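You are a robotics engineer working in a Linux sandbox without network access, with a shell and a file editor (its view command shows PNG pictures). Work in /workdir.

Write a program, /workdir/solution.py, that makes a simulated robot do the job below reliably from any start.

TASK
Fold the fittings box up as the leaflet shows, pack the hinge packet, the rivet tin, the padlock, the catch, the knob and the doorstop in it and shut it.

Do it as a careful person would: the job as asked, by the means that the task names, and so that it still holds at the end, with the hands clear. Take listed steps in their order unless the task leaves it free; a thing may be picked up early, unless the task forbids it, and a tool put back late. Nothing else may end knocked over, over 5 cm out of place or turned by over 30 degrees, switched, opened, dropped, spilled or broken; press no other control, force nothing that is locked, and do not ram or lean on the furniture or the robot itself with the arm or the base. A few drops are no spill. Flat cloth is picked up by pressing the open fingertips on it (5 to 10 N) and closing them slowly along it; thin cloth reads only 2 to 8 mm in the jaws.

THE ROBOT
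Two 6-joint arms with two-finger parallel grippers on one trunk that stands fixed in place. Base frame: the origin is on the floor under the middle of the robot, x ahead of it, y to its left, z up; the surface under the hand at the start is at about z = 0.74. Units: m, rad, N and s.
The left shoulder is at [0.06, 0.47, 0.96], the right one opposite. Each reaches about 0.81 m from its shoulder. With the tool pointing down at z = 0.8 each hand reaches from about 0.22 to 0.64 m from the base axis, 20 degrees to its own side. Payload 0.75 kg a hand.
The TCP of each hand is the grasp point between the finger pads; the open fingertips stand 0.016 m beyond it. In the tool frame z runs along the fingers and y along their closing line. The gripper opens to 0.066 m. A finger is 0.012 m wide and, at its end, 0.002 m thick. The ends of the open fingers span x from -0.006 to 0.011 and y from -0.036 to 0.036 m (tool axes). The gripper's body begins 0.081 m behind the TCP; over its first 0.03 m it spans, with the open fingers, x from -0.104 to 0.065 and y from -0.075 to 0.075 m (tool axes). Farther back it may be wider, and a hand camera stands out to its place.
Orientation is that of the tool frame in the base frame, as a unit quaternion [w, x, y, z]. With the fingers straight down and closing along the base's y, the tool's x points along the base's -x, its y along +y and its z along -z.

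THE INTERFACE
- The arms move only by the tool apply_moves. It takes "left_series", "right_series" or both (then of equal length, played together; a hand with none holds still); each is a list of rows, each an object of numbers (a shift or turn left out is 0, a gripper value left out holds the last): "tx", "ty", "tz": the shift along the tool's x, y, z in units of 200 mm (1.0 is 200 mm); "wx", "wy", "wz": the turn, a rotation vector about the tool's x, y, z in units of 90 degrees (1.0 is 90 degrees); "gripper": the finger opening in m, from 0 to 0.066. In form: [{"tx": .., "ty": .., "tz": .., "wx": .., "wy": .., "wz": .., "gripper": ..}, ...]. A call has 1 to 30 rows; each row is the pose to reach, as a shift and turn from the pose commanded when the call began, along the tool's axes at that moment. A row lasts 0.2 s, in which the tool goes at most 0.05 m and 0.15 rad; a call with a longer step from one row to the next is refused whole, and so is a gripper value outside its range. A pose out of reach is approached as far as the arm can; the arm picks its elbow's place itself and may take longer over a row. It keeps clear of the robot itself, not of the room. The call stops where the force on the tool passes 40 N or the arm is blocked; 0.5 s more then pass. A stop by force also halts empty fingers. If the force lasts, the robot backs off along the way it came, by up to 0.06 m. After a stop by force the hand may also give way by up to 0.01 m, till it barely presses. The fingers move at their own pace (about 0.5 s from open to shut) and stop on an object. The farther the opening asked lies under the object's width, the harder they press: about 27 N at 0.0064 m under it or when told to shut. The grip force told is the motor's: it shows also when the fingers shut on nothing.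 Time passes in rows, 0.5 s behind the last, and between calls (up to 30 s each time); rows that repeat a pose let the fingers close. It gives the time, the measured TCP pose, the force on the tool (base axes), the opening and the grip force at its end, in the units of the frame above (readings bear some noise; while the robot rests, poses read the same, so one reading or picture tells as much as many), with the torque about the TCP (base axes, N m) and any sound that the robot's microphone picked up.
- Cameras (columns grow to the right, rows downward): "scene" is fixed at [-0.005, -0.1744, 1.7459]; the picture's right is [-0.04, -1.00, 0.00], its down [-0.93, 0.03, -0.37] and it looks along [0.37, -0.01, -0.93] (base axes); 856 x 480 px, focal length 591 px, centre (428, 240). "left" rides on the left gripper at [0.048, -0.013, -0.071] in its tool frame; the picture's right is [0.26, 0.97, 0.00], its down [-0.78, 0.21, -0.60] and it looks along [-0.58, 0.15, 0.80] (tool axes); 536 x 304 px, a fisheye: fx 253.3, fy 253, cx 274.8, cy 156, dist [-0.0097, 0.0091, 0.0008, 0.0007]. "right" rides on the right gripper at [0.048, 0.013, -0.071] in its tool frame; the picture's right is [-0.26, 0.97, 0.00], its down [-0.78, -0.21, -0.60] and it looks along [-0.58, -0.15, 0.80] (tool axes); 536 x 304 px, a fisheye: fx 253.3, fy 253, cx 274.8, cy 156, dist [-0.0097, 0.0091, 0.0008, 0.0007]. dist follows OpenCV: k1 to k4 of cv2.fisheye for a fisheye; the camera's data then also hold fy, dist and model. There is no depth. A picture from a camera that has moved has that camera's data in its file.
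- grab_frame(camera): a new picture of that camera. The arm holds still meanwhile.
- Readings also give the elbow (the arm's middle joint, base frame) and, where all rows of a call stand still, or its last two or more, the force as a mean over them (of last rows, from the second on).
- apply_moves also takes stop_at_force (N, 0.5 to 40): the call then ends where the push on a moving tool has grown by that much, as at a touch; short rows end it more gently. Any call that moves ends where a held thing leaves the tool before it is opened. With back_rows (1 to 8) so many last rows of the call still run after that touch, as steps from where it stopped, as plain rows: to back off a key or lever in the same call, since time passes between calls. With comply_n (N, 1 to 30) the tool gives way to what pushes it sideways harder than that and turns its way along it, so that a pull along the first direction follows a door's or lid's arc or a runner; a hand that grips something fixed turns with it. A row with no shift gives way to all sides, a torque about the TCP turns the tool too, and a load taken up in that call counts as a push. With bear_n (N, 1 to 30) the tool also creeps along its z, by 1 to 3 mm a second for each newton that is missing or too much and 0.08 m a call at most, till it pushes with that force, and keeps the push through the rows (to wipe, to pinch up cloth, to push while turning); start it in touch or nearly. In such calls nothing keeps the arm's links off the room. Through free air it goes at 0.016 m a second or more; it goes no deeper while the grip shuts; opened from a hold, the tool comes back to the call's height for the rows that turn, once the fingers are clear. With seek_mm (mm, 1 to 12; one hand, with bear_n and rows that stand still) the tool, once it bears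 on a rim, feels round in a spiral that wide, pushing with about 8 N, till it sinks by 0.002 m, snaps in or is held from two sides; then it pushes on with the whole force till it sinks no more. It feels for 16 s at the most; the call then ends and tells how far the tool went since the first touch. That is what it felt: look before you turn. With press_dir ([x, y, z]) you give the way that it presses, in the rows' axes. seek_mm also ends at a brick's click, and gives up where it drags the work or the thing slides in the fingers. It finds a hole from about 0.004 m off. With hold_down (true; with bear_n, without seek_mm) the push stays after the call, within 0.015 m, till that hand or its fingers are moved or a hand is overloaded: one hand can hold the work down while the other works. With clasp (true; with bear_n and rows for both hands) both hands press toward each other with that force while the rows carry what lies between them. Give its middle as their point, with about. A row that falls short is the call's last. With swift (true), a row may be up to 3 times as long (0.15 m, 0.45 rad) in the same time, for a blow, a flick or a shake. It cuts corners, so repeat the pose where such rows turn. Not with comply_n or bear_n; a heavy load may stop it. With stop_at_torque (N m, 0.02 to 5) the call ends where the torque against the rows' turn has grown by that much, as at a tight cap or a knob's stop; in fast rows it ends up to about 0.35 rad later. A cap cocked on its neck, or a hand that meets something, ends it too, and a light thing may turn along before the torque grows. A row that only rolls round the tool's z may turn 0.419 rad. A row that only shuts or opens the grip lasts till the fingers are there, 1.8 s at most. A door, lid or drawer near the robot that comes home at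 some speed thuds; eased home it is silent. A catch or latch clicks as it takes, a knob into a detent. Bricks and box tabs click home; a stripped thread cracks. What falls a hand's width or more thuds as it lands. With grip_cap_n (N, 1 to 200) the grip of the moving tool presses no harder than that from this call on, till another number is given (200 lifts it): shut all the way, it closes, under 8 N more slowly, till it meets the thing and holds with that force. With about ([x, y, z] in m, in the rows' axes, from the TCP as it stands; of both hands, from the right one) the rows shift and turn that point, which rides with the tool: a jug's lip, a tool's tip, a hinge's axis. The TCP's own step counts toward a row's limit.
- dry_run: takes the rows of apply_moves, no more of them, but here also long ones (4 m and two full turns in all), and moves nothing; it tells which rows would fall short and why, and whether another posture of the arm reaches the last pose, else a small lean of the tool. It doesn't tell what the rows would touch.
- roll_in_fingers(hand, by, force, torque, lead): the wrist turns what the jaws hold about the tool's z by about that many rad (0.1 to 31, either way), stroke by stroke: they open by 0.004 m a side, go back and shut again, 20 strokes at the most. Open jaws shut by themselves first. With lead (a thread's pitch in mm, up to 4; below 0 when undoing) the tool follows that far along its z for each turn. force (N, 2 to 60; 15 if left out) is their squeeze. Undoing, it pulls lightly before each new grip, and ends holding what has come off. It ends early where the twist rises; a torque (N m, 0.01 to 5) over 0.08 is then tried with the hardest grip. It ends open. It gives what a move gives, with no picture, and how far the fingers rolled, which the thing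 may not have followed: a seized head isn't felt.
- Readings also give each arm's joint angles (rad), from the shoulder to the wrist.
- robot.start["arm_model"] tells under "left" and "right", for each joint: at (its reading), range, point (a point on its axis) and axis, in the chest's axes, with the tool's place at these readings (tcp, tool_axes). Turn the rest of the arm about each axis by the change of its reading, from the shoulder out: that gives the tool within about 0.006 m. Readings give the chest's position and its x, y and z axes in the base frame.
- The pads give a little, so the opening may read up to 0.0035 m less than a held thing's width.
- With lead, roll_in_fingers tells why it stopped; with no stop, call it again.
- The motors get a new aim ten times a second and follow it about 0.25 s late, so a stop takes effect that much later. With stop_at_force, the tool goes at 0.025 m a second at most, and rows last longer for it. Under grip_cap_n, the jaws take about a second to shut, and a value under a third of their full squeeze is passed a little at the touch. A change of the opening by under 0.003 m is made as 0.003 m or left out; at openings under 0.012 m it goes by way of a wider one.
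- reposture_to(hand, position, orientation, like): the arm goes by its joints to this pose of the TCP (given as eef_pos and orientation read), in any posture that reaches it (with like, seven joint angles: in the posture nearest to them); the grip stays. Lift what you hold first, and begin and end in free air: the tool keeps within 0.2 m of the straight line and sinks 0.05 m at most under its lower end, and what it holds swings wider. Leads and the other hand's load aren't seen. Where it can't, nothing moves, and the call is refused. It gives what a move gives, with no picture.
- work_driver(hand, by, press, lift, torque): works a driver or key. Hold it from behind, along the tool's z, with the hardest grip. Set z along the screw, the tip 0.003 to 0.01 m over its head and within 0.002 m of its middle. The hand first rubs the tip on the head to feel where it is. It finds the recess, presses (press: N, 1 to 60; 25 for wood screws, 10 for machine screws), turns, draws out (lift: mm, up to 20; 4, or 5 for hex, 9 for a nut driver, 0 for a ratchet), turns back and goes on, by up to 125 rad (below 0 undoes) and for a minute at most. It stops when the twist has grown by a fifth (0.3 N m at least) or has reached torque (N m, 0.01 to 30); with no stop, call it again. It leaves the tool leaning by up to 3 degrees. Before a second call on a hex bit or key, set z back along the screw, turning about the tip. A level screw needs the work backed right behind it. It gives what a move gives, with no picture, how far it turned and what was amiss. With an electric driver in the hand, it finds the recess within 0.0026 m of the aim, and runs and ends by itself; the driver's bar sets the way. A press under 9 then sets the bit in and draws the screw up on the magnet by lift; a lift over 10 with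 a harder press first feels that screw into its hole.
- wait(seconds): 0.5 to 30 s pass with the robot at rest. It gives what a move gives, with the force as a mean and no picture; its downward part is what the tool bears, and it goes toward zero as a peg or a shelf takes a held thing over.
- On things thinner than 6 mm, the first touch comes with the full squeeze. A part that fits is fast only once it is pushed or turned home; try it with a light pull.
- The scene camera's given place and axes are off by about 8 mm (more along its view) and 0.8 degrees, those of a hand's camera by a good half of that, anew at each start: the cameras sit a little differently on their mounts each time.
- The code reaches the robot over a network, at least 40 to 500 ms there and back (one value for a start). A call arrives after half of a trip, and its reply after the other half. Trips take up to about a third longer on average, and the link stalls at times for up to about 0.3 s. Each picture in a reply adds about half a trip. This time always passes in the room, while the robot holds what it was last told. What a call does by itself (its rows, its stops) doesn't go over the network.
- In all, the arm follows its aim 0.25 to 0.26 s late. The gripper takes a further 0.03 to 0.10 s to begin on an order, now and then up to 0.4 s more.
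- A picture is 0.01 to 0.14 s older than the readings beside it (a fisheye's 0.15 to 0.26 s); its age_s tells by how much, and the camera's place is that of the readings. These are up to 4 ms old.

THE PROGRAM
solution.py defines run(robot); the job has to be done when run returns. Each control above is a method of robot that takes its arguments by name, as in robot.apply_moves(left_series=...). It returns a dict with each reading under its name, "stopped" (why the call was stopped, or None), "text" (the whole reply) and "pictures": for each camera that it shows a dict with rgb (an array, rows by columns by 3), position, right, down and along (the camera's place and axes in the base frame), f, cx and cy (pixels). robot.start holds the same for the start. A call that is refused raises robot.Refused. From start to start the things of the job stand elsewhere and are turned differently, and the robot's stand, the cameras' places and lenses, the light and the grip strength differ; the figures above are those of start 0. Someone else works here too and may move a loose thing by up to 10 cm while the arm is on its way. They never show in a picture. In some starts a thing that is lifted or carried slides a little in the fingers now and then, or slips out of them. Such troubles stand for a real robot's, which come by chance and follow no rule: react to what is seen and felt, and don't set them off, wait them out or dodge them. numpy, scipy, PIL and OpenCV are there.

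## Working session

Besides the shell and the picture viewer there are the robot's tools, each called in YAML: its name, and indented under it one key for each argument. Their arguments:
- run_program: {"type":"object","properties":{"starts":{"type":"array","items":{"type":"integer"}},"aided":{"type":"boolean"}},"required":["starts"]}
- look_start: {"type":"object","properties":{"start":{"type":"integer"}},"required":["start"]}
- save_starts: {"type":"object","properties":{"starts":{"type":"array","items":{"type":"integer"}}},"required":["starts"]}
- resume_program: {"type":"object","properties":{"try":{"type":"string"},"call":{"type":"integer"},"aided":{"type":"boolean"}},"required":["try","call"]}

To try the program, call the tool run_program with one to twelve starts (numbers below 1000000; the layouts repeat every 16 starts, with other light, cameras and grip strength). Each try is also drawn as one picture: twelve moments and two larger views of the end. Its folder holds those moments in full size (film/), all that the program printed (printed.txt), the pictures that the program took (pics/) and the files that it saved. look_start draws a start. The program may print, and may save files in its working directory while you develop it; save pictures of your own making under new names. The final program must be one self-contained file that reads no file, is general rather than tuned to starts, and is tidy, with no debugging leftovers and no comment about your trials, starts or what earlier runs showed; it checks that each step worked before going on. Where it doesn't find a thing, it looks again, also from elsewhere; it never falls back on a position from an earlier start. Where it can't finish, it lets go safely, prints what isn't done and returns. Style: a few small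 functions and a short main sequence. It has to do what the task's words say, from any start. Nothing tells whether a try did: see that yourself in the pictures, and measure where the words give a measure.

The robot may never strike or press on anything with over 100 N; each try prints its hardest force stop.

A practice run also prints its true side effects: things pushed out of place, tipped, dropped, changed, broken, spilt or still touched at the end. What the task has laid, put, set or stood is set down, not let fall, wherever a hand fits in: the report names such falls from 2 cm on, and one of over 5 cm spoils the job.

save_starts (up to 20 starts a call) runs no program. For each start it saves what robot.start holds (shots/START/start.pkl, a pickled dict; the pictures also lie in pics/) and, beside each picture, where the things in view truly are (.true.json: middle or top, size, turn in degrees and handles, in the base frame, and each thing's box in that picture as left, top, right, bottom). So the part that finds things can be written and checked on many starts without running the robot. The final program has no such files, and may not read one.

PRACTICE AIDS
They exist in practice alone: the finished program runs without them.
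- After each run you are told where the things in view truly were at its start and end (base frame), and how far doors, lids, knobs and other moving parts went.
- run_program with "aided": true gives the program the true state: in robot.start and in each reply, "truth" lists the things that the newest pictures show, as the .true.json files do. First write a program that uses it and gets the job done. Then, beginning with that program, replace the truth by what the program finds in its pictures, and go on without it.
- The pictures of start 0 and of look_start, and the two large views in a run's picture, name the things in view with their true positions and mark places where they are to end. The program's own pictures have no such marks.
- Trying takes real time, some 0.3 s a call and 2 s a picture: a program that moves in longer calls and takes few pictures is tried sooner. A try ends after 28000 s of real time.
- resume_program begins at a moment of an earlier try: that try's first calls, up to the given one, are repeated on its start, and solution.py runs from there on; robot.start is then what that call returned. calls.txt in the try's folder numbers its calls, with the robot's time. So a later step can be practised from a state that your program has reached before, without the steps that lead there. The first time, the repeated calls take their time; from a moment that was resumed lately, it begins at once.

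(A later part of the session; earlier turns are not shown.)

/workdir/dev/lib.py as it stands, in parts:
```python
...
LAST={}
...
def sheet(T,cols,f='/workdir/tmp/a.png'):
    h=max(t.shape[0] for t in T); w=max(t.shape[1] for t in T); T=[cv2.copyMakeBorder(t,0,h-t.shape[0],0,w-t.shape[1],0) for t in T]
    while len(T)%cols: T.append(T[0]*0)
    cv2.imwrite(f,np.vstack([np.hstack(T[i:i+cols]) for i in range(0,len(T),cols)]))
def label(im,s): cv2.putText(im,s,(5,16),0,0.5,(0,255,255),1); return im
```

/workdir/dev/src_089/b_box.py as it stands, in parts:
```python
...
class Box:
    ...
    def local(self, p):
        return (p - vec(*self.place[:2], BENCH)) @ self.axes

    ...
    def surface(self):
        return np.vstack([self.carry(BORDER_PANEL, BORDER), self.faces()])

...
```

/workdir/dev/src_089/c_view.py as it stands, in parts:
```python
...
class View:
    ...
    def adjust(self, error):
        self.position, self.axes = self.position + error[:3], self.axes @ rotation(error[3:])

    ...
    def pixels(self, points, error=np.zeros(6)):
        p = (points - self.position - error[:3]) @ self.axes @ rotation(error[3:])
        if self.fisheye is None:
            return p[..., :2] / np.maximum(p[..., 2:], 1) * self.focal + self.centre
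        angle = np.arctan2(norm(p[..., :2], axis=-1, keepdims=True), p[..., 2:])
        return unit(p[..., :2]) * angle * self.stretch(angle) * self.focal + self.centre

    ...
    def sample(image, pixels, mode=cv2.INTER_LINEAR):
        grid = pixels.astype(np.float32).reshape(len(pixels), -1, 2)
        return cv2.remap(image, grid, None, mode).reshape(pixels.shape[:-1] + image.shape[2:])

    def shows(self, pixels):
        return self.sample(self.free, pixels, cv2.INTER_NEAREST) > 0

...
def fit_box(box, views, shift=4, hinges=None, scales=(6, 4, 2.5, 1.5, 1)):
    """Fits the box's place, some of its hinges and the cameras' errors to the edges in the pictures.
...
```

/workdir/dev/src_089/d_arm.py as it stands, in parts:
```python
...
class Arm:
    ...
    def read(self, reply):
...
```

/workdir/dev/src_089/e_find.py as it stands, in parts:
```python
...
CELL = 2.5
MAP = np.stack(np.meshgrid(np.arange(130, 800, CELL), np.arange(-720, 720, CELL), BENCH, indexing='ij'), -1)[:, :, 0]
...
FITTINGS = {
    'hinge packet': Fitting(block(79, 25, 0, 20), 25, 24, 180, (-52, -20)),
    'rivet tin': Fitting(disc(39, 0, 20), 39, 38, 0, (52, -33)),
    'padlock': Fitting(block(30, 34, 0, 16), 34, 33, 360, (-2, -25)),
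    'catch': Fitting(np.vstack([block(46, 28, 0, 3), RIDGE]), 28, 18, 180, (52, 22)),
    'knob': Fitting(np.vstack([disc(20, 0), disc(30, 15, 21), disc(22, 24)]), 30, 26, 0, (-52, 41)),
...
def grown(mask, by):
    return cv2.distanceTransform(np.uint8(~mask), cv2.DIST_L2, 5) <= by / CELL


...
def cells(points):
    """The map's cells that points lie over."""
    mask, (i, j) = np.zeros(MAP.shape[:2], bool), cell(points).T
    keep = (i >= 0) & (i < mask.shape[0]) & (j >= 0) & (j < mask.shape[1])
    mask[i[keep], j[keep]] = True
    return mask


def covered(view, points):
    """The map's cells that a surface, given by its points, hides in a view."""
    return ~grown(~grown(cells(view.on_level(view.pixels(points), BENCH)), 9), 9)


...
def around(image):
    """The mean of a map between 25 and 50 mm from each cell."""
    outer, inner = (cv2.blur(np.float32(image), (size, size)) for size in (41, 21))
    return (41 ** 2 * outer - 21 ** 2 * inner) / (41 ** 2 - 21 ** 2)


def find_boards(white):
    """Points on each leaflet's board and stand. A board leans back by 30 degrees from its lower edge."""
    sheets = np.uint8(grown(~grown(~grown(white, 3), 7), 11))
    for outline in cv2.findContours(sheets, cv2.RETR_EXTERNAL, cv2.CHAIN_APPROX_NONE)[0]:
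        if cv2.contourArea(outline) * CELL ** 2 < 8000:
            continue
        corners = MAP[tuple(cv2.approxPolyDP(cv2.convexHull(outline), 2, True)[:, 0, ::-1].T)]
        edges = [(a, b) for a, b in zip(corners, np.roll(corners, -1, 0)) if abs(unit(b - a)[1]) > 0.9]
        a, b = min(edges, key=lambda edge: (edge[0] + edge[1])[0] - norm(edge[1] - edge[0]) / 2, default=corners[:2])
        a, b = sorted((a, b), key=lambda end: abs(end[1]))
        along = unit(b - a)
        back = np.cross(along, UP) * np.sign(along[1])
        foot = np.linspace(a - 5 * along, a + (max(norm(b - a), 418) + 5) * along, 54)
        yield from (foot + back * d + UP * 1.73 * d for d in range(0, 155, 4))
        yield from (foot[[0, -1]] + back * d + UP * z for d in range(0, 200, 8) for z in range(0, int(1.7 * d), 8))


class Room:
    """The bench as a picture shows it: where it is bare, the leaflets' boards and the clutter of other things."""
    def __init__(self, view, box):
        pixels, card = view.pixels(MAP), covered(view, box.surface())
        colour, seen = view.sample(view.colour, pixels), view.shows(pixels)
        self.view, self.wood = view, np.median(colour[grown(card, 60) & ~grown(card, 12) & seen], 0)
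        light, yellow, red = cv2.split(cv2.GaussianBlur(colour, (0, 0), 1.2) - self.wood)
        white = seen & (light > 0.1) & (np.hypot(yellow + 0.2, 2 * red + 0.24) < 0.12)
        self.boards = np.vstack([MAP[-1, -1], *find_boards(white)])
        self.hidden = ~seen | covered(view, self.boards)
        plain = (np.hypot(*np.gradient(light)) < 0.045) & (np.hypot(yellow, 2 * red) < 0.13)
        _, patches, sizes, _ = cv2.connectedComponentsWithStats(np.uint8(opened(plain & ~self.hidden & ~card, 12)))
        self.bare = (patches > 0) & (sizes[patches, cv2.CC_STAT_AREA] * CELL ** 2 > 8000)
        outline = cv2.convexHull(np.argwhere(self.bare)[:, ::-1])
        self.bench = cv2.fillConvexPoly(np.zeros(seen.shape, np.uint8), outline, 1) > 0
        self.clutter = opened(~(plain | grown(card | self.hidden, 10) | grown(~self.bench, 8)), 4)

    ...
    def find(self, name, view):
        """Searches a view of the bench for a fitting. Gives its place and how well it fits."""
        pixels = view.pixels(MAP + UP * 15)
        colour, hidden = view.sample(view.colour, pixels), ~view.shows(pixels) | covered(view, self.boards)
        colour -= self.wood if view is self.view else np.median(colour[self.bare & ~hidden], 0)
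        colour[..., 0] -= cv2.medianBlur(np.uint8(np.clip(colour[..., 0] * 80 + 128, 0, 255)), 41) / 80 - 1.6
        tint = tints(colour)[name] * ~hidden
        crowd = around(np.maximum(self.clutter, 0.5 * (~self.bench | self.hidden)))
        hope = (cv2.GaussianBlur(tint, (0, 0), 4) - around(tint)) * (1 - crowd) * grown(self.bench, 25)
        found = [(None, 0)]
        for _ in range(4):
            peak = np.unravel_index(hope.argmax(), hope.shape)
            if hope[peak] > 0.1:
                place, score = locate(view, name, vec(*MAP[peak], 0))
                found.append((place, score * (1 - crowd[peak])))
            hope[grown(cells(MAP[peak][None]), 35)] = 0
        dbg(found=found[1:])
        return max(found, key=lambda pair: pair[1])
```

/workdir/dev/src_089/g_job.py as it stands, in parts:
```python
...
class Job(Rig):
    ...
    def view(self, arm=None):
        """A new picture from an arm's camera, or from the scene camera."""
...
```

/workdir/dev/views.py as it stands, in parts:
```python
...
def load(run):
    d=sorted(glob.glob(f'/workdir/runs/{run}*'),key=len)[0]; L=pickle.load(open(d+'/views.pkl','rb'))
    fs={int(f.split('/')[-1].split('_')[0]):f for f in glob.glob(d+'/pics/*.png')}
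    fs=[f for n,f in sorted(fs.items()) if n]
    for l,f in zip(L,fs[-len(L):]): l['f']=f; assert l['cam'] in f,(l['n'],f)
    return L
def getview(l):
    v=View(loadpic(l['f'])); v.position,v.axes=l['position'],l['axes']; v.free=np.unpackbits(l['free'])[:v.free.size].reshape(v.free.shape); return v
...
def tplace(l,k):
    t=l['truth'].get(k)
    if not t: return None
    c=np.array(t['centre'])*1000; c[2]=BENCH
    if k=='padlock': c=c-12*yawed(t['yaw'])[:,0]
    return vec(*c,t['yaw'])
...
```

```bash
cd /workdir; cat dev/tail.py dev/lib.py dev/views.py dev/rm.py dev/sum.sh dev/pv.py dev/zm.py; ls runs | tail -30; nproc
```

```text
import pickle,glob,time,os,sys
np.set_printoptions(suppress=True,linewidth=200,precision=1)
TRUE={'front':'front wall','top':'wall top','inner':'inner wall','back':'back wall','lid':'lid','flap':'lid flap','far side':'left side','near side':'right side','far front ear':'left front ear','near front ear':'right front ear','far back ear':'left back ear','near back ear':'right back ear','far wing':'left lid wing','near wing':'right lid wing'}
def say(*a):
    with open('log.txt','a') as f: print(*a,file=f)
class D: truth={}; n=0; job=None; log=[]; pics=0; quiet=False
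def tbox():
    t=D.truth.get('fittings box')
    return t and Box(t['centre'][0]*1000,t['centre'][1]*1000,t['yaw']%360-180,{k:D.truth[n]['now'] for k,n in TRUE.items() if n in D.truth})
def tplace(k):
    t=D.truth.get(k)
    if not t: return None
    c=np.array(t['centre'])*1000; c[2]=BENCH
    if k=='padlock': c=c-12*yawed(t['yaw'])[:,0]
    return vec(*c,t['yaw'])
def take(r):
    for t in r.get('truth',[]): D.truth[t['name'].replace('fittings box ','')]=t
_call=Rig.call
def call(self,control,**a):
    if D.job is not self: D.job=self; take(self.robot.start)
    try: r=_call(self,control,**a)
    except Failed as e: D.n+=1; raise
    D.n+=1; take(r)
    for h in('left','right'):
        F=r.get(h+'_wrist_force')
        if F is not None and norm(F)>33 and control=='apply_moves': say('   force',D.n,h,np.round(F),sys._getframe(3).f_code.co_name)
    for l in r['text'].split('\n'):
        if l and not l.startswith(('left_','right_','chest','time_s','left joints','right joints','taken','stops so far')): say('   !!',D.n,l[:200])
    return r
Rig.call=call
_view=Job.view
def view(self,arm=None):
    v=_view(self,arm); v.n=D.n
    D.log.append(dict(n=D.n,cam=arm.name if arm else 'scene',position=v.position,axes=v.axes,free=np.packbits(v.free),box=(self.box.place.copy(),dict(self.box.angles)),truth=dict(D.truth),places=dict(self.places),errors=self.errors.copy(),
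        arms={a.name:dict(q=a.joints,reading=a.reading,tip=a.tip,axes=a.axes,position=a.position,width=a.width) for a in self.arms},caller=sys._getframe(2).f_code.co_name))
    return v
Job.view=view
def save(): pickle.dump(D.log,open('views.pkl','wb'))
SHORT={'front':'F','top':'T','inner':'I','back':'B','lid':'L','flap':'P','far side':'fs','near side':'ns','far front ear':'ffe','near front ear':'nfe','far back ear':'fbe','near back ear':'nbe','far wing':'fw','near wing':'nw'}
def hands(j):
    t=tbox() or j.box
    return ' '.join(f"{a.name[0]}{np.round(t.local(a.tip)).astype(int)}e{np.round((a.tip-a.goal.tip)@t.axes).astype(int)}w{a.width:.0f}F{np.round(j.reply[a.name+'_wrist_force']).astype(int)}" for a in j.arms if norm(a.goal.tip-a.park.tip)>60)
def dbg(**k):
    j=D.job; T=f"{D.n} t{j.reply['time_s']:.0f}"
    for key,v in k.items():
        t=tbox()
        if key=='route':
            if v[2]>3: say('   route',D.n+1,v[0],v[1],round(v[2]),v[3])
        elif key=='sight': say(T,'sight',v[0] and v[0].name,f'{v[2].share:.2f}',v[2].cameras[0][:3],np.degrees(v[2].cameras[0][3:]))
        elif key=='misfit': D.misfit=v
        elif key=='found': pass
        elif key=='miss': say('     miss',v)
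        elif key=='peek':
            b=j.box; j.box=b.bent({'back':88,'lid':79})
            try: j.look(j.left,scan={'lid':(),'flap':(60,80,98)})
            except Failed: pass
            j.box=b
        elif key=='look':
            arms,hinge,f=v; b=f.box; D.log[-1]['fit']=(b.place.copy(),dict(b.angles))
            for l in D.log[-max(len(arms),1):]: l['fit']=(b.place.copy(),dict(b.angles)); l['hinge']=hinge; l['group']=D.n
            hinge=hinge and hinges_of(hinge); names=[n for n in SHORT if (hinge and n in hinge) or (t and abs(b.angle(n)-t.angle(n))>5)]
            say(T,'look',''.join(a.name[0] for a in arms) or 'S',sys._getframe(2).f_code.co_name,f'{f.share:.2f}',np.round(b.place).astype(int),b.place-t.place if t else '',*[f"{SHORT[n]}={b.angle(n):.0f}/{t.angle(n) if t else 0:.0f}" for n in names])
        elif key=='item':
            p=tplace(v[0]); e=v[1]-p if p is not None and v[1] is not None else None
            if e is not None: tn=FITTINGS[v[0]].turns; e[3]=(e[3]+tn/2)%tn-tn/2 if tn else 0
            if sys._getframe(1).f_code.co_name!='survey' or (v[2]<0.55 and not j.packed(v[0])) or (e is not None and norm(e[:2])>15 and v[2]>0.4 and j.sightings): say(T,'item',v[0],None if v[1] is None else np.round(v[1]).astype(int),f'{v[2]:.2f}',e)
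        elif key=='plan':
            c=v[2]; say(T,'plan',v[0],f'{v[1]:.1f}',c and (c.arm.name,np.round(c.take.axes[:,2],2).tolist(),np.round(c.place).astype(int).tolist()))
        elif key=='state':
            if D.aided and not v.startswith('lean') and v!='20':
                j.view(); t=tbox()
            say(T,'state',v,*([np.round(t.place).astype(int)]+[f'{SHORT[n]}={a:.0f}' for n,a in t.angles.items() if abs(a)>3 and not(j.locked and n in WALLS and abs(a-90)<4)] if t else []),hands(j))
        elif key=='failed':
            import traceback
            say(T,'FAILED',v,[f'{f.name}:{f.lineno}' for f in traceback.extract_tb(v.__traceback__)[1:]],hands(j))
        else: say(T,key,v)
def checkpoint(job,k):
    r,rep=job.robot,job.reply; job.robot=None; job.reply={a:b for a,b in rep.items() if a!='pictures'}
    pickle.dump((job,D.n,D.truth),open(f'ck{k}.pkl','wb')); job.robot,job.reply=r,rep
    say(f"==== step {k} call {D.n} t{rep['time_s']:.0f} cpu{time.process_time():.0f}",time.strftime('%H:%M'),list(STEPS)[k] if k<len(STEPS) else 'end')
def restore(robot,states=True):
    D.aided='truth' in robot.start and states; t=robot.start['time_s']; job,first=Job(robot),0
    if t>1:
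        for f in sorted(glob.glob('/workdir/runs/*/log.txt'),reverse=True):
            for k,n,tt in re.findall(r'==== step (\d+) call (\d+) t(\d+)',open(f).read()):
                if abs(int(tt)-t)<1.1 and not first and os.path.exists(f.replace('log.txt',f'ck{k}.pkl')):
                    j,n,truth=pickle.load(open(f.replace('log.txt',f'ck{k}.pkl'),'rb'))
                    if all(np.allclose(j.reply[h+'_joint angles'],robot.start[h+'_joint angles'],atol=0.004) for h in('left','right')):
                        job,D.n,D.truth,first=j,n,truth,int(k); job.robot=robot; job.unsure={}; say("restored",f,k); [setattr(a,'steady',getattr(a,'steady',False)) for a in job.arms]
        assert first
    D.job=job; take(robot.start)
    return job,first
def devrun(robot,last=99,tries=4,states=True,begun=None):
    job,first=begun or restore(robot,states)
    try:
        for k in range(first,min(last+1,len(STEPS))):
            checkpoint(job,k)
            if not attempt(job,list(STEPS.values())[k],review,tries): print('stopped in step',k); return job
        checkpoint(job,k+1)
        if k+1==len(STEPS): attempt(job,withdraw); print('done')
    finally: save()
    return job
import glob,json,pickle,sys,time
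def dbg(*a,**k): LAST.update(k)
LAST={}
exec(''.join(open(f).read() for f in sorted(glob.glob('/workdir/src/[a-z]_*.py'))))
np.set_printoptions(suppress=True,linewidth=200,precision=2)
TRUE={'front':'front wall','top':'wall top','inner':'inner wall','back':'back wall','lid':'lid','flap':'lid flap','far side':'left side','near side':'right side','far front ear':'left front ear','near front ear':'right front ear','far back ear':'left back ear','near back ear':'right back ear','far wing':'left lid wing','near wing':'right lid wing'}
def loadpic(f):
    d=json.load(open(f[:-3]+'json')); d['rgb']=cv2.imread(f)[...,::-1].copy(); return d
def overlay(view,box,err=np.zeros(6),k=1,mask=True):
    im=np.clip(255*(view.rgb[...,::-1]/255)**0.8,0,255).astype(np.uint8)
    if mask: im[view.free==0,0]=140
    im=cv2.resize(im,None,fx=k,fy=k,interpolation=cv2.INTER_CUBIC)
    if box is not None:
        ids,pl,out=box.edges(view.position+err[:3]); px=view.pixels(box.carry(BORDER_PANEL[ids],pl),err)
        for p,o in zip(px,out):
            if abs(p).max()<2000: cv2.circle(im,tuple(((p+0.5)*k-0.5).round().astype(int).tolist()),1 if k>1 else 0,[(0,255,0),(0,0,255),(255,255,0)][o],-1)
    return cv2.rotate(im,cv2.ROTATE_180) if view.fisheye is not None else im
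def sheet(T,cols,f='/workdir/tmp/a.png'):
    h=max(t.shape[0] for t in T); w=max(t.shape[1] for t in T); T=[cv2.copyMakeBorder(t,0,h-t.shape[0],0,w-t.shape[1],0) for t in T]
    while len(T)%cols: T.append(T[0]*0)
    cv2.imwrite(f,np.vstack([np.hstack(T[i:i+cols]) for i in range(0,len(T),cols)]))
def label(im,s): cv2.putText(im,s,(5,16),0,0.5,(0,255,255),1); return im
from lib import *
def load(run):
    d=sorted(glob.glob(f'/workdir/runs/{run}*'),key=len)[0]; L=pickle.load(open(d+'/views.pkl','rb'))
    fs={int(f.split('/')[-1].split('_')[0]):f for f in glob.glob(d+'/pics/*.png')}
    fs=[f for n,f in sorted(fs.items()) if n]
    for l,f in zip(L,fs[-len(L):]): l['f']=f; assert l['cam'] in f,(l['n'],f)
    return L
def getview(l):
    v=View(loadpic(l['f'])); v.position,v.axes=l['position'],l['axes']; v.free=np.unpackbits(l['free'])[:v.free.size].reshape(v.free.shape); return v
def tbox(l):
    T=l['truth']; t=T['fittings box']
    return Box(t['centre'][0]*1000,t['centre'][1]*1000,t['yaw']%360-180,{k:T[n]['now'] for k,n in TRUE.items() if n in T})
def tplace(l,k):
    t=l['truth'].get(k)
    if not t: return None
    c=np.array(t['centre'])*1000; c[2]=BENCH
    if k=='padlock': c=c-12*yawed(t['yaw'])[:,0]
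    return vec(*c,t['yaw'])
if __name__=='__main__':
    L=load(sys.argv[1]); sel=sys.argv[2] if len(sys.argv)>2 else ':'
    L=eval(f'L[{sel}]') if ':' in sel else [l for l in L if l['n'] in eval(f'[{sel}]')]
    T=[]
    for l in L:
        v=getview(l); b=l.get('fit'); im=overlay(v,Box(*b[0],b[1]) if b and len(sys.argv)<5 else None,mask=False)
        if l['cam']=='scene': im=im[90:394,130:666].copy()
        T.append(label(im,f"{l['n']} {l['cam']} {l['caller']}"))
    sheet(T,int(sys.argv[3]) if len(sys.argv)>3 else 3)
from lib import *
T=[]
for s in sys.argv[2:]:
    run,k=s.split(':'); job,n,truth=pickle.load(open(f'/workdir/runs/{run}/ck{k}.pkl','rb'))
    r=job.room; v=r.view
    im=np.clip(255*(v.sample(v.rgb,v.pixels(MAP))/255)**0.7,0,255).astype(np.uint8)[...,::-1].copy()
    o=im.copy(); o[r.bare]=(0,200,0); o[r.hidden]=(200,0,0); o[r.clutter]=(0,0,255); im2=cv2.addWeighted(im,0.65,o,0.35,0)
    cs=cv2.findContours(np.uint8(r.bench),cv2.RETR_EXTERNAL,cv2.CHAIN_APPROX_NONE)[0]; cv2.drawContours(im2,cs,-1,(0,255,255),1)
    im2[cells(r.boards[r.boards[:,2]<BENCH+10])]=(255,0,255)
    im2=cv2.resize(im2[::-1,::-1],None,fx=1.6,fy=1.6)
    T.append(label(im2,s)); print(s,[t['centre'] for n,t in truth.items() if 'leaflet' in n],[np.round(r.boards[i]).tolist() for i in range(1,len(r.boards)) if r.boards[i,2]==BENCH and (r.boards[i-1,2]!=BENCH or r.boards[min(i+1,len(r.boards)-1),2]!=BENCH or i==1)][:3])
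sheet(T,int(sys.argv[1]))
#!/bin/bash
# sum.sh RUN from-step [to-step] [width] : compact log
d=/workdir/runs/$1; [ -d $d ] || d=$(ls -d /workdir/runs/$1*)
for r in $d; do echo "## $(basename $r)"; awk -v s="==== step ${2:-0} " -v e="==== step $((${3:-98}+1)) " 'index($0,s)==1{p=1} index($0,e)==1{p=0} p' $r/log.txt | grep -v "sight\|look . press\|look . pry\|look lr drag\|state dragged\|state 0\|state 20\| plan \| held \|!! .* stopped in row" | sed -E 's/ (T|I|fbe|nbe|fw|nw)=-?[0-9]+(\/-?[0-9]+)?\b/ &/g; s/  (T|I)=(8[0-9]|9[0-9]|10[0-9])(\/[0-9]+)?//g; s/  (fbe|nbe|fw|nw)=(8[0-9]|9[0-9])\b( |$)/\3/g; s/  (fbe|nbe|fw|nw)=(8[0-9]|9[0-9])\b( |$)/\3/g; s/ +/ /g; s/the force on the tool passed its limit at/FORCE/; s/ \(the readings are from after the stop\)//; s/; the commanded pose is now the measured one//' | cut -c1-${4:-220}; done
from lib import *
run,a,b=sys.argv[1],int(sys.argv[2]),int(sys.argv[3]); cams=sys.argv[5] if len(sys.argv)>5 else 'lrs'
T=[]
for f in sorted(glob.glob(f'/workdir/runs/{run}/pics/*.png'),key=lambda f:int(f.split('/')[-1].split('_')[0])):
    n,c=f.split('/')[-1][:-4].split('_'); n=int(n)
    if a<=n<=b and c[0] in cams:
        im=np.clip(255*(cv2.imread(f)/255)**0.8,0,255).astype(np.uint8)
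        im=cv2.resize(im[120:300,270:587],(536,304)) if c=='scene' else cv2.rotate(im,cv2.ROTATE_180)
        T.append(label(im,f'{n} {c}'))
print(len(T)); sheet(T,int(sys.argv[4]))
from lib import *
T=[]
for s in sys.argv[2:]:
    run,n=s.split(':'); f=glob.glob(f'/workdir/runs/{run}/pics/{n}_*.png')[0]
    im=np.clip(255*(cv2.imread(f)/255)**0.6,0,255).astype(np.uint8)
    im=im[130:290,290:570] if 'scene' in f else cv2.rotate(im,cv2.ROTATE_180)[70:300,90:490]
    T.append(label(cv2.resize(im,(800,460),interpolation=cv2.INTER_CUBIC),s))
sheet(T,int(sys.argv[1]))
085_start53
085_start55
085_start58
085_start61
085_start62
085_start63
088_start64
088_start65
088_start66
088_start67
088_start68
088_start69
088_start70
088_start71
088_start72
088_start73
088_start74
088_start75
089_start63
089_start72
089_start75
089_start76
089_start77
089_start78
089_start79
089_start80
089_start81
089_start82
089_start83
089_start84
2
```

```bash
cd /workdir/dev; ls ../runs/089_start63/*.pkl ../runs/089_start76/*.pkl ../runs/089_start72/*.pkl | tr '\n' ' '; python3 rm.py 2 089_start63:11 089_start76:1 089_start72:11 089_start75:11
```

```text
../runs/089_start63/ck0.pkl ../runs/089_start63/ck1.pkl ../runs/089_start63/ck10.pkl ../runs/089_start63/ck11.pkl ../runs/089_start63/ck2.pkl ../runs/089_start63/ck3.pkl ../runs/089_start63/ck4.pkl ../runs/089_start63/ck5.pkl ../runs/089_start63/ck6.pkl ../runs/089_start63/ck7.pkl ../runs/089_start63/ck8.pkl ../runs/089_start63/ck9.pkl ../runs/089_start63/views.pkl ../runs/089_start72/ck0.pkl ../runs/089_start72/ck1.pkl ../runs/089_start72/ck10.pkl ../runs/089_start72/ck11.pkl ../runs/089_start72/ck2.pkl ../runs/089_start72/ck3.pkl ../runs/089_start72/ck4.pkl ../runs/089_start72/ck5.pkl ../runs/089_start72/ck6.pkl ../runs/089_start72/ck7.pkl ../runs/089_start72/ck8.pkl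 ../runs/089_start72/ck9.pkl ../runs/089_start72/views.pkl ../runs/089_start76/ck0.pkl ../runs/089_start76/ck1.pkl ../runs/089_start76/ck10.pkl ../runs/089_start76/ck11.pkl ../runs/089_start76/ck2.pkl ../runs/089_start76/ck3.pkl ../runs/089_start76/ck4.pkl ../runs/089_start76/ck5.pkl ../runs/089_start76/ck6.pkl ../runs/089_start76/ck7.pkl ../runs/089_start76/ck8.pkl ../runs/089_start76/ck9.pkl ../runs/089_start76/views.pkl 089_start63:11 [[0.69, 0.58, 0.873]] [[603.0, -180.0, 740.0], [580.0, 385.0, 740.0], [611.0, -180.0, 740.0]]
089_start76:1 [[0.69, 0.58, 0.873]] [[630.0, -195.0, 740.0], [606.0, 232.0, 740.0], [638.0, -195.0, 740.0]]
089_start72:11 [[0.64, 0.53, 0.873]] [[540.0, 310.0, 740.0], [543.0, 738.0, 740.0], [548.0, 310.0, 740.0]]
089_start75:11 [[0.69, 0.63, 0.873]] [[640.0, -175.0, 740.0], [635.0, 253.0, 740.0], [648.0, -175.0, 740.0]]
```

View /workdir/tmp/a.png

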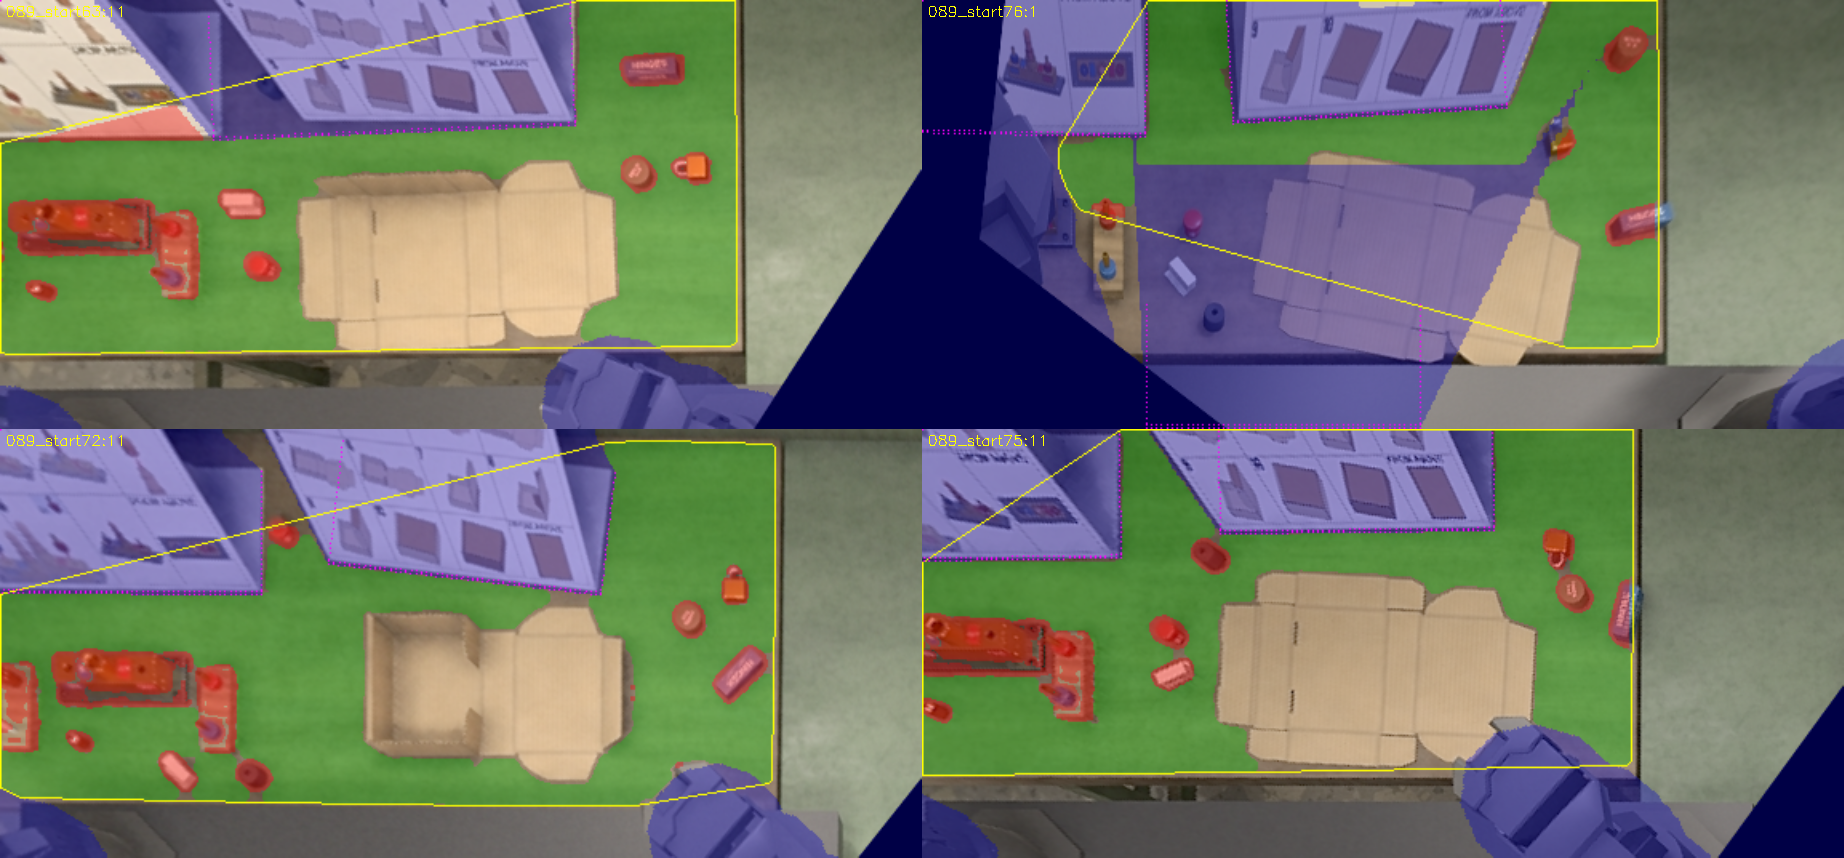

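```bash
cd /workdir; python3 - <<'E'
import re
p='src/e_find.py'; s=open(p).read()
s=s.replace('''    sheets = np.uint8(grown(~grown(~grown(white, 3), 7), 11))
    for outline in cv2.findContours(sheets, cv2.RETR_EXTERNAL, cv2.CHAIN_APPROX_NONE)[0]:
        if cv2.contourArea(outline) * CELL ** 2 < 8000:
            continue
        corners = MAP[tuple(cv2.approxPolyDP(cv2.convexHull(outline), 2, True)[:, 0, ::-1].T)]
''','''    count, sheets = cv2.connectedComponents(np.uint8(grown(~grown(~grown(white, 3), 7), 11)))
    nearest = vec(-np.inf, *(MAP[sheets == k][:, 0].min() for k in range(1, count)))
    lower = np.uint8(MAP[..., 0] < nearest[sheets] + 140)  # higher up, one board may hide the gap to the next
    for outline in map(cv2.convexHull, cv2.findContours(lower, cv2.RETR_EXTERNAL, cv2.CHAIN_APPROX_NONE)[0]):
        if cv2.contourArea(outline) * CELL ** 2 < 8000:
            continue
        corners = MAP[tuple(cv2.approxPolyDP(outline, 2, True)[:, 0, ::-1].T)]
''')
s=s.replace("white = seen & (light > 0.1) & (np.hypot(yellow + 0.2, 2 * red + 0.24) < 0.12)","white = seen & (MAP[..., 0] > 450) & (light > 0.1) & (np.hypot(yellow + 0.2, 2 * red + 0.24) < 0.12)")
open(p,'w').write(s)
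E
cat > dev/t10.py <<'E'
from lib import *
import os
old={'dbg':dbg}; exec(''.join(open(f).read() for f in sorted(glob.glob('/workdir/dev/src_089/[a-z]_*.py'))),old)
def feet(b):
    f=b[1:][b[1:,2]==BENCH]; out=[]
    # first row of each board
    k=1
    while k<len(b):
        out.append(np.round(b[[k,k+53],:2]).astype(int).ravel().tolist()); k+=39*54
        k+=2*sum(len(range(0,int(1.7*d),8)) for d in range(0,200,8))
    return sorted(out,key=lambda f:f[1])
for f in sorted(glob.glob('/workdir/runs/08[0-9]*/ck[12].pkl')):
    job,n,truth=pickle.load(open(f,'rb'))
    v=job.room.view
    try:
        a=feet(old['Room'](v,job.box).boards); b=feet(Room(v,job.box).boards)
    except Exception as e: print(f,e); continue
    if len(a)!=len(b) or abs(np.array(a)-b).max()>9: print(f.split('/')[-2:],a,b)
E
cd dev; time python3 t10.py
```

```text
['082_start37', 'ck1.pkl'] [[612, 92, 622, -335], [592, 358, 597, 785]] [[617, 190, 620, -240], [592, 358, 597, 785]]
['082_start43', 'ck2.pkl'] [[640, -172, 635, 255], [595, 413, 589, 840]] [[640, -172, 635, 255], [592, 418, 605, 845]]
['085_start63', 'ck1.pkl'] [[600, -182, 577, 385]] [[600, -182, 603, 245], [578, 375, 578, 803]]
['085_start63', 'ck2.pkl'] [[603, -180, 577, 390]] [[602, -180, 602, 248], [580, 373, 577, 800]]
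['088_start66', 'ck2.pkl'] [[600, 147, 638, -279], [590, 265, 587, 693]] [[600, 147, 638, -279], [588, 275, 588, 703]]
['088_start67', 'ck1.pkl'] [[623, -207, 592, 219], [582, 428, 586, 855]] [[620, -190, 591, 237], [582, 428, 586, 855]]
['089_start63', 'ck1.pkl'] [[598, -180, 577, 382]] [[597, -180, 600, 248], [578, 372, 578, 800]]
['089_start63', 'ck2.pkl'] [[600, -175, 577, 392]] [[600, -175, 603, 253], [580, 373, 577, 800]]
['089_start76', 'ck1.pkl'] [[630, -195, 606, 232], [130, -60, 130, 368], [585, 370, 593, 798]] [[630, -195, 606, 232], [585, 370, 585, 798]]
['089_start76', 'ck2.pkl'] [[633, -200, 612, 228], [130, 142, 130, -310], [590, 368, 590, 795]] [[633, -200, 612, 228], [590, 368, 590, 795]]
['089_start77', 'ck1.pkl'] [[640, 198, 640, -230], [583, 375, 574, 803]] [[640, 198, 640, -230], [580, 385, 575, 813]]
real	0m14.832s
user	0m11.683s
sys	0m1.506s
```

```bash
cd /workdir/dev; cat > rm2.py <<'E'
from lib import *
T=[]
for s in sys.argv[2:]:
    run,k=s.split(':'); job,n,truth=pickle.load(open(f'/workdir/runs/{run}/ck{k}.pkl','rb'))
    v=job.room.view; r=Room(v,job.box)
    im=np.clip(255*(v.sample(v.rgb,v.pixels(MAP))/255)**0.7,0,255).astype(np.uint8)[...,::-1].copy()
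    o=im.copy(); o[r.bare]=(0,200,0); o[r.hidden]=(200,0,0); o[r.clutter]=(0,0,255); im2=cv2.addWeighted(im,0.75,o,0.25,0)
    im2[cells(r.boards[r.boards[:,2]<BENCH+10])]=(255,0,255)
    im2=cv2.resize(im2[::-1,::-1],None,fx=1.3,fy=1.3)
    T.append(label(im2,s)); print(s,[(n,p if p is None else np.round(p[:2]).astype(int).tolist(),round(float(sc),2)) for n in FITTINGS for p,sc in [r.find(n,v)]])
sheet(T,int(sys.argv[1]))
E
python3 rm2.py 2 082_start37:1 089_start63:1 089_start76:1 088_start67:1; ./sum.sh 089_start63 11 11 | head -40
```

```text
082_start37:1 [('hinge packet', [376, -354], 0.66), ('rivet tin', [301, -378], 0.43), ('padlock', [590, -346], 0.2), ('catch', [682, 239], 0.66), ('knob', [534, 270], 0.63), ('doorstop', [438, 656], 0.36)]
089_start63:1 [('hinge packet', [679, -305], 0.77), ('rivet tin', [518, -286], 0.75), ('padlock', [448, -340], 0.61), ('catch', [430, 264], 0.7), ('knob', [377, 300], 0.58), ('doorstop', [654, 289], 0.41)]
089_start76:1 [('hinge packet', [445, -400], 0.73), ('rivet tin', [710, -374], 0.64), ('padlock', [573, -268], 0.45), ('catch', [360, 311], 0.8), ('knob', [438, 297], 0.74), ('doorstop', [297, 262], 0.72)]
088_start67:1 [('hinge packet', [336, -304], 0.72), ('rivet tin', [443, -363], 0.64), ('padlock', [670, -300], 0.62), ('catch', [300, 288], 0.79), ('knob', [534, 374], 0.83), ('doorstop', [464, 292], 0.84)]
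## 089_start63
==== step 11 call 562 t1071 cpu73 00:58 packing
568 t1086 item doorstop [414 647 740 0] 0.31 [-252.5 363. 0. 0. ]
568 t1086 look S pack_all 0.46 [378 3 0] [-6.9 0.5 0.9] P=73/64
574 t1100 item hinge packet [ 684 -306 740 95] 0.93 [-2.5 5.5 0. 1. ]
593 t1132 item rivet tin [ 522 -283 740 0] 0.95 [-2.5 6. 0. 0. ]
610 t1158 item padlock [ 534 -372 740 92] 0.83 [-1.7 8.5 0. 1. ]
614 t1162 item padlock [ 534 -374 740 92] 0.84 [-1.7 6.5 0. 1. ]
634 t1201 item catch [477 335 740 91] 0.93 [-7. 3. 0. 1.]
637 t1203 item catch [478 336 740 94] 0.94 [-5.5 3.5 0. 4. ]
655 t1231 item knob [380 300 740 0] 0.93 [-5.5 3.5 0. 0. ]
671 t1256 item doorstop [413 649 740 0] 0.31 [-253. 365. 0. 0.]
671 t1256 look S <lambda> 0.44 [383 13 -1] [-5.1 5.6 0.1] P=74/64
673 t1263 item doorstop [660 288 740 0] 0.38 [-6. 4.5 0. 0. ]
675 t1265 item doorstop [414 646 740 0] 0.25 [-252.5 361.5 0. 0. ]
677 t1267 item doorstop [454 494 740 0] 0.25 [-212. 210. 0. 0.]
681 t1278 item doorstop [ 234 -352 740 0] 0.40 [-432. -636.5 0. 0. ]
683 t1281 item doorstop None 0.00 None
685 t1284 item doorstop None 0.00 None
689 t1290 item doorstop [416 655 740 0] 0.31 [-250. 371. 0. 0.]
689 t1290 look S <lambda> 0.44 [383 13 -1] [-4.5 6.3 0.2] P=74/64
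691 t1296 item doorstop [661 290 740 0] 0.38 [-5. 6.5 0. 0. ]
693 t1298 item doorstop [412 634 740 0] 0.21 [-254.5 350. 0. 0. ]
695 t1300 item doorstop [456 494 740 0] 0.26 [-210.5 210. 0. 0. ]
699 t1312 item doorstop [ 236 -352 740 0] 0.36 [-430. -636. 0. 0.]
701 t1314 item doorstop None 0.00 None
703 t1316 item doorstop None 0.00 None
707 t1323 item doorstop [416 656 740 0] 0.33 [-249.5 371.5 0. 0. ]
707 t1323 look S <lambda> 0.44 [384 14 -1] [-4. 6.8 0.1] P=74/64
709 t1329 item doorstop [660 290 740 0] 0.38 [-5.5 5.5 0. 0. ]
711 t1332 item doorstop [660 288 740 0] 0.42 [-6. 4.5 0. 0. ]
713 t1334 item doorstop [455 494 740 0] 0.25 [-211. 210. 0. 0.]
717 t1345 item doorstop [ 236 -354 740 0] 0.37 [-430.5 -638.5 0. 0. ]
719 t1348 item doorstop None 0.00 None
721 t1350 item doorstop None 0.00 None
725 t1356 item doorstop [416 656 740 0] 0.31 [-249.5 371.5 0. 0. ]
725 t1356 look S <lambda> 0.44 [383 13 -1] [-4.8 6.3 0.1] P=74/64
727 t1362 item doorstop [660 288 740 0] 0.40 [-6. 4. 0. 0.]
729 t1365 item doorstop [414 648 740 0] 0.27 [-251.5 364. 0. 0. ]
731 t1367 item doorstop [456 494 740 0] 0.27 [-210.5 210.5 0. 0. ]
```

View /workdir/tmp/a.png

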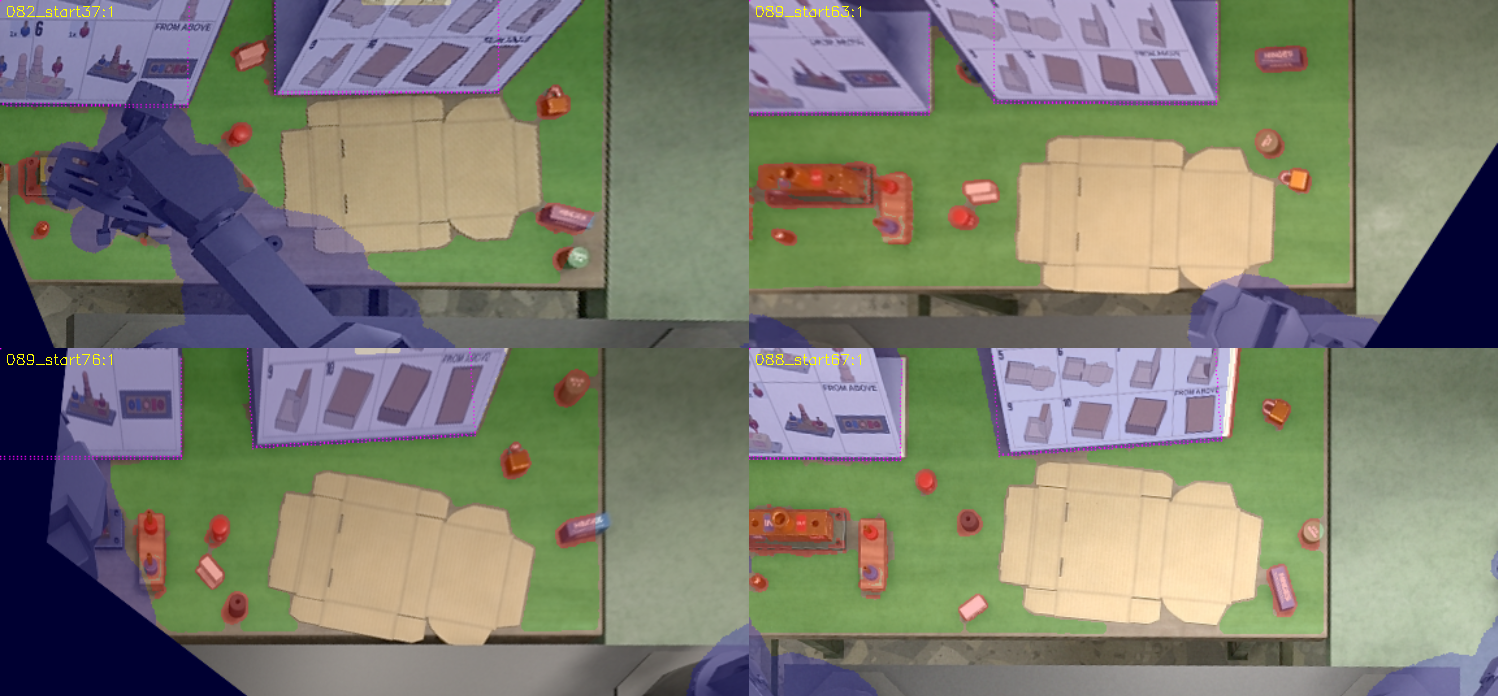

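```bash
cd /workdir; python3 - <<'E'
p='src/e_find.py'; s=open(p).read()
s=s.replace('''        foot = np.linspace(a - 5 * along, a + (max(norm(b - a), 418) + 5) * along, 54)
''','''        span = (corners - a)[(corners - a) @ back < 15] @ along
        foot = a + np.outer(span.min() + np.linspace(-5, max(np.ptp(span), 418) + 5, 54), along)
''')
s=s.replace('''        self.hidden = ~seen | covered(view, self.boards)
''','''        self.hidden = ~seen | covered(view, self.boards)
        self.screens = np.vstack([self.boards, box.surface()[box.local(box.surface())[:, 1] < -80]])
''')
s=s.replace("~view.shows(pixels) | covered(view, self.boards)\n        colour -=","~view.shows(pixels) | covered(view, self.screens)\n        colour -=")
s=s.replace("crowd = around(np.maximum(self.clutter, 0.5 * (~self.bench | self.hidden)))","crowd = around(CROWD(self))")
open(p,'w').write(s)
E
cat > dev/t11.py <<'E'
import lib
from views import *
import os
V={'old':lambda r:np.maximum(r.clutter,0.5*(~r.bench|r.hidden)),
   'a':lambda r:np.maximum(r.clutter,0.5*(~r.bench&~covered(r.view,r.boards))),
   'b':lambda r:np.maximum(r.clutter,0.25*(~r.bench|r.hidden))}
res={k:[] for k in V}
for d in sorted(glob.glob('/workdir/runs/08[589]_*')):
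    run=d.split('/')[-1]
    try: L=load(run)
    except Exception as e: print(run,e); continue
    room=None; cnt=0
    for l in L:
        if l['caller'] not in('survey','sweep') or 'fittings box' not in l['truth']: continue
        v=getview(l)
        if l['caller']=='survey':
            if 'fit' not in l: continue
            cnt+=1
            if cnt not in (1,4,5,6) : continue
            b=Box(*l['fit'][0],l['fit'][1]); v.doubt=(8,0.014) if cnt==1 else (0.7,0.004)
            f=fit_box(b,[v],1,scales=(4,2,1)); v.adjust(f.cameras[0]); room=Room(v,b); names=list(FITTINGS)
        elif room is None or cnt>6: continue
        for n in FITTINGS:
            t=tplace(l,n)
            if t is None or (abs(b.local(t[:3])[:2])<(92,68)).all(): continue
            for k,fn in V.items():
                lib.CROWD=fn; p,sc=room.find(n,v)
                good=[s for q,s in LAST['found'] if norm((q-t)[:2])<25]; bad=[s for q,s in LAST['found'] if norm((q-t)[:2])>=25]
                res[k].append((run,l['n'],l['caller'],n,max(good,default=0),max(bad,default=0)))
pickle.dump(res,open('/workdir/tmp/res.pkl','wb'))
for k,r in res.items():
    for c in('survey','sweep'):
        g=np.array([x[4:] for x in r if x[2]==c])
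        print(k,c,len(g),'found',((g[:,0]>0.4)&(g[:,0]>g[:,1])).sum(),'false wins',((g[:,1]>0.4)&(g[:,1]>g[:,0])).sum(),'false>0.45',(g[:,1]>0.45).sum(),'max false',g[:,1].max().round(2))
E
cd dev; time python3 t11.py
```

```text
Traceback (most recent call last):
  File "/workdir/dev/t11.py", line 34, in <module>
    print(k,c,len(g),'found',((g[:,0]>0.4)&(g[:,0]>g[:,1])).sum(),'false wins',((g[:,1]>0.4)&(g[:,1]>g[:,0])).sum(),'false>0.45',(g[:,1]>0.45).sum(),'max false',g[:,1].max().round(2))
                               ~^^^^^
IndexError: too many indices for array: array is 1-dimensional, but 2 were indexed

real	0m1.971s
user	0m1.595s
sys	0m0.221s
```

```bash
cd /workdir/dev; python3 - <<'E'
from views import *
L=load('089_start63'); 
import collections
print(collections.Counter((l['caller'],l['cam']) for l in L))
E
```

```text
Counter({('<lambda>', 'left'): 36, ('<lambda>', 'right'): 36, ('<lambda>', 'scene'): 12, ('press', 'left'): 9, ('pry', 'left'): 9, ('calibrate', 'left'): 8, ('calibrate', 'right'): 8, ('press', 'right'): 8, ('calibrate', 'scene'): 6, ('pry', 'scene'): 6, ('fold_ear', 'left'): 6, ('fold_ear', 'right'): 6, ('measure_wing', 'left'): 6, ('measure_wing', 'right'): 6, ('carry', 'right'): 5, ('carry', 'left'): 5, ('drag', 'scene'): 5, ('drag', 'left'): 5, ('drag', 'right'): 5, ('fold_ear', 'scene'): 4, ('pry', 'right'): 4, ('take_flap', 'scene'): 4, ('turn_wing', 'scene'): 4, ('squeeze_wing', 'scene'): 4, ('bend', 'scene'): 3, ('bend', 'left'): 3, ('bend', 'right'): 3, ('review', 'scene'): 3, ('roll_wall', 'scene'): 3, ('seat_tabs', 'scene'): 3, ('pack_all', 'scene'): 3, ('review', 'left'): 2, ('review', 'right'): 2, ('take_flap', 'left'): 2, ('take_flap', 'right'): 2, ('swing_flap', 'scene'): 2, ('swing_flap', 'left'): 2, ('swing_flap', 'right'):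 2, ('prefold_wall', 'scene'): 1, ('prefold_wall', 'left'): 1, ('prefold_wall', 'right'): 1})
```

```bash
cd /workdir/dev; python3 - <<'E'
s=open('t11.py').read()
s=s.replace("        if l['caller'] not in('survey','sweep') or","        l['caller']='survey' if l['cam']=='scene' and 'fit' in l else 'sweep' if l['caller']=='<lambda>' else ''\n        if l['caller'] not in('survey','sweep') or")
s=s.replace("if cnt not in (1,4,5,6) : continue","if cnt in (2,3) or cnt>7 : continue").replace("cnt>6","cnt>7")
open('t11.py','w').write(s)
E
time python3 t11.py
```

```text
old survey 919 found 870 false wins 13 false>0.45 52 max false 0.71
old sweep 30 found 10 false wins 3 false>0.45 2 max false 0.56
a survey 919 found 878 false wins 11 false>0.45 55 max false 0.84
a sweep 30 found 10 false wins 3 false>0.45 2 max false 0.59
b survey 919 found 877 false wins 12 false>0.45 67 max false 0.75
b sweep 30 found 10 false wins 3 false>0.45 2 max false 0.56
real	3m46.639s
user	3m46.479s
sys	0m2.725s
```

```bash
cd /workdir/dev; python3 - <<'E'
import pickle
res=pickle.load(open('/workdir/tmp/res.pkl','rb'))
for o,a in zip(res['old'],res['a']):
    if (a[2]=='survey' and (a[4]<=0.4 or a[5]>a[4])) or (a[2]=='sweep' and max(a[4:])>0.35): print(a[0][:3]+a[0][9:],*a[1:4],*[f'{x:.2f}' for x in o[4:]+a[4:]],end=' | ')
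E
```

```text
0851000 5 survey hinge packet 0.00 0.30 0.00 0.30 | 0851000 150 survey hinge packet 0.00 0.28 0.00 0.28 | 0851000 546 survey hinge packet 0.00 0.29 0.00 0.29 | 0851000 546 survey knob 0.00 0.30 0.00 0.30 | 0851000 640 survey hinge packet 0.00 0.21 0.00 0.21 | 0851004 5 survey hinge packet 0.00 0.34 0.00 0.34 | 0851004 112 survey hinge packet 0.00 0.36 0.00 0.36 | 0851004 352 survey hinge packet 0.00 0.31 0.00 0.31 | 0851004 426 survey hinge packet 0.00 0.30 0.00 0.30 | 0851004 456 survey hinge packet 0.00 0.30 0.00 0.30 | 08550 5 survey padlock 0.33 0.00 0.33 0.00 | 08550 5 survey catch 0.00 0.41 0.00 0.52 | 08550 5 survey doorstop 0.00 0.15 0.00 0.15 | 08550 36 survey rivet tin 0.00 0.52 0.00 0.52 | 08550 36 survey padlock 0.32 0.00 0.32 0.00 | 08550 36 survey catch 0.00 0.48 0.00 0.50 | 08550 36 survey doorstop 0.00 0.16 0.00 0.16 | 08562 5 survey hinge packet 0.00 0.64 0.00 0.64 | 08562 5 survey rivet tin 0.00 0.66 0.00 0.66 | 08562 5 survey padlock 0.00 0.50 0.00 0.50 | 08562 5 survey doorstop 0.00 0.15 0.00 0.18 | 08562 131 survey doorstop 0.00 0.00 0.00 0.17 | 08562 375 survey doorstop 0.00 0.16 0.00 0.22 | 08562 424 survey doorstop 0.00 0.00 0.00 0.21 | 08563 5 survey catch 0.00 0.68 0.00 0.68 | 08864 5 survey catch 0.00 0.43 0.00 0.43 | 08872 5 survey hinge packet 0.00 0.24 0.00 0.24 | 08872 5 survey padlock 0.00 0.19 0.00 0.19 | 08872 116 survey hinge packet 0.00 0.25 0.00 0.25 | 08872 116 survey padlock 0.00 0.11 0.00 0.11 | 08872 236 survey hinge packet 0.00 0.28 0.00 0.28 | 08872 236 survey padlock 0.00 0.07 0.00 0.07 | 08872 263 survey hinge packet 0.00 0.27 0.00 0.27 | 08872 263 survey padlock 0.00 0.12 0.00 0.12 | 08963 6 survey catch 0.00 0.66 0.00 0.66 | 08963 673 sweep doorstop 0.60 0.14 0.79 0.24 | 08963 675 sweep doorstop 0.65 0.25 0.86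 0.25 | 08963 681 sweep doorstop 0.00 0.40 0.00 0.40 | 08975 135 survey padlock 0.38 0.05 0.38 0.05 | 08975 608 survey padlock 0.39 0.03 0.39 0.03 | 08975 676 survey catch 0.63 0.66 0.63 0.84 | 08976 501 survey padlock 0.00 0.00 0.00 0.00 | 08976 504 survey padlock 0.00 0.00 0.00 0.00 | 08976 506 sweep catch 0.83 0.49 0.83 0.37 | 08976 506 sweep knob 0.75 0.25 0.75 0.50 | 08976 506 sweep doorstop 0.86 0.04 0.86 0.07 | 08976 508 sweep catch 0.82 0.21 0.82 0.29 | 08976 508 sweep knob 0.00 0.43 0.00 0.43 | 08976 511 sweep hinge packet 0.53 0.00 0.53 0.00 | 08976 511 sweep rivet tin 0.72 0.00 0.72 0.00 | 08976 511 sweep catch 0.00 0.56 0.00 0.59 | 08976 513 sweep hinge packet 0.63 0.00 0.63 0.00 | 08976 513 sweep rivet tin 0.64 -0.19 0.64 -0.19 | 08983 5 survey padlock 0.00 0.61 0.00 0.61 | 
```

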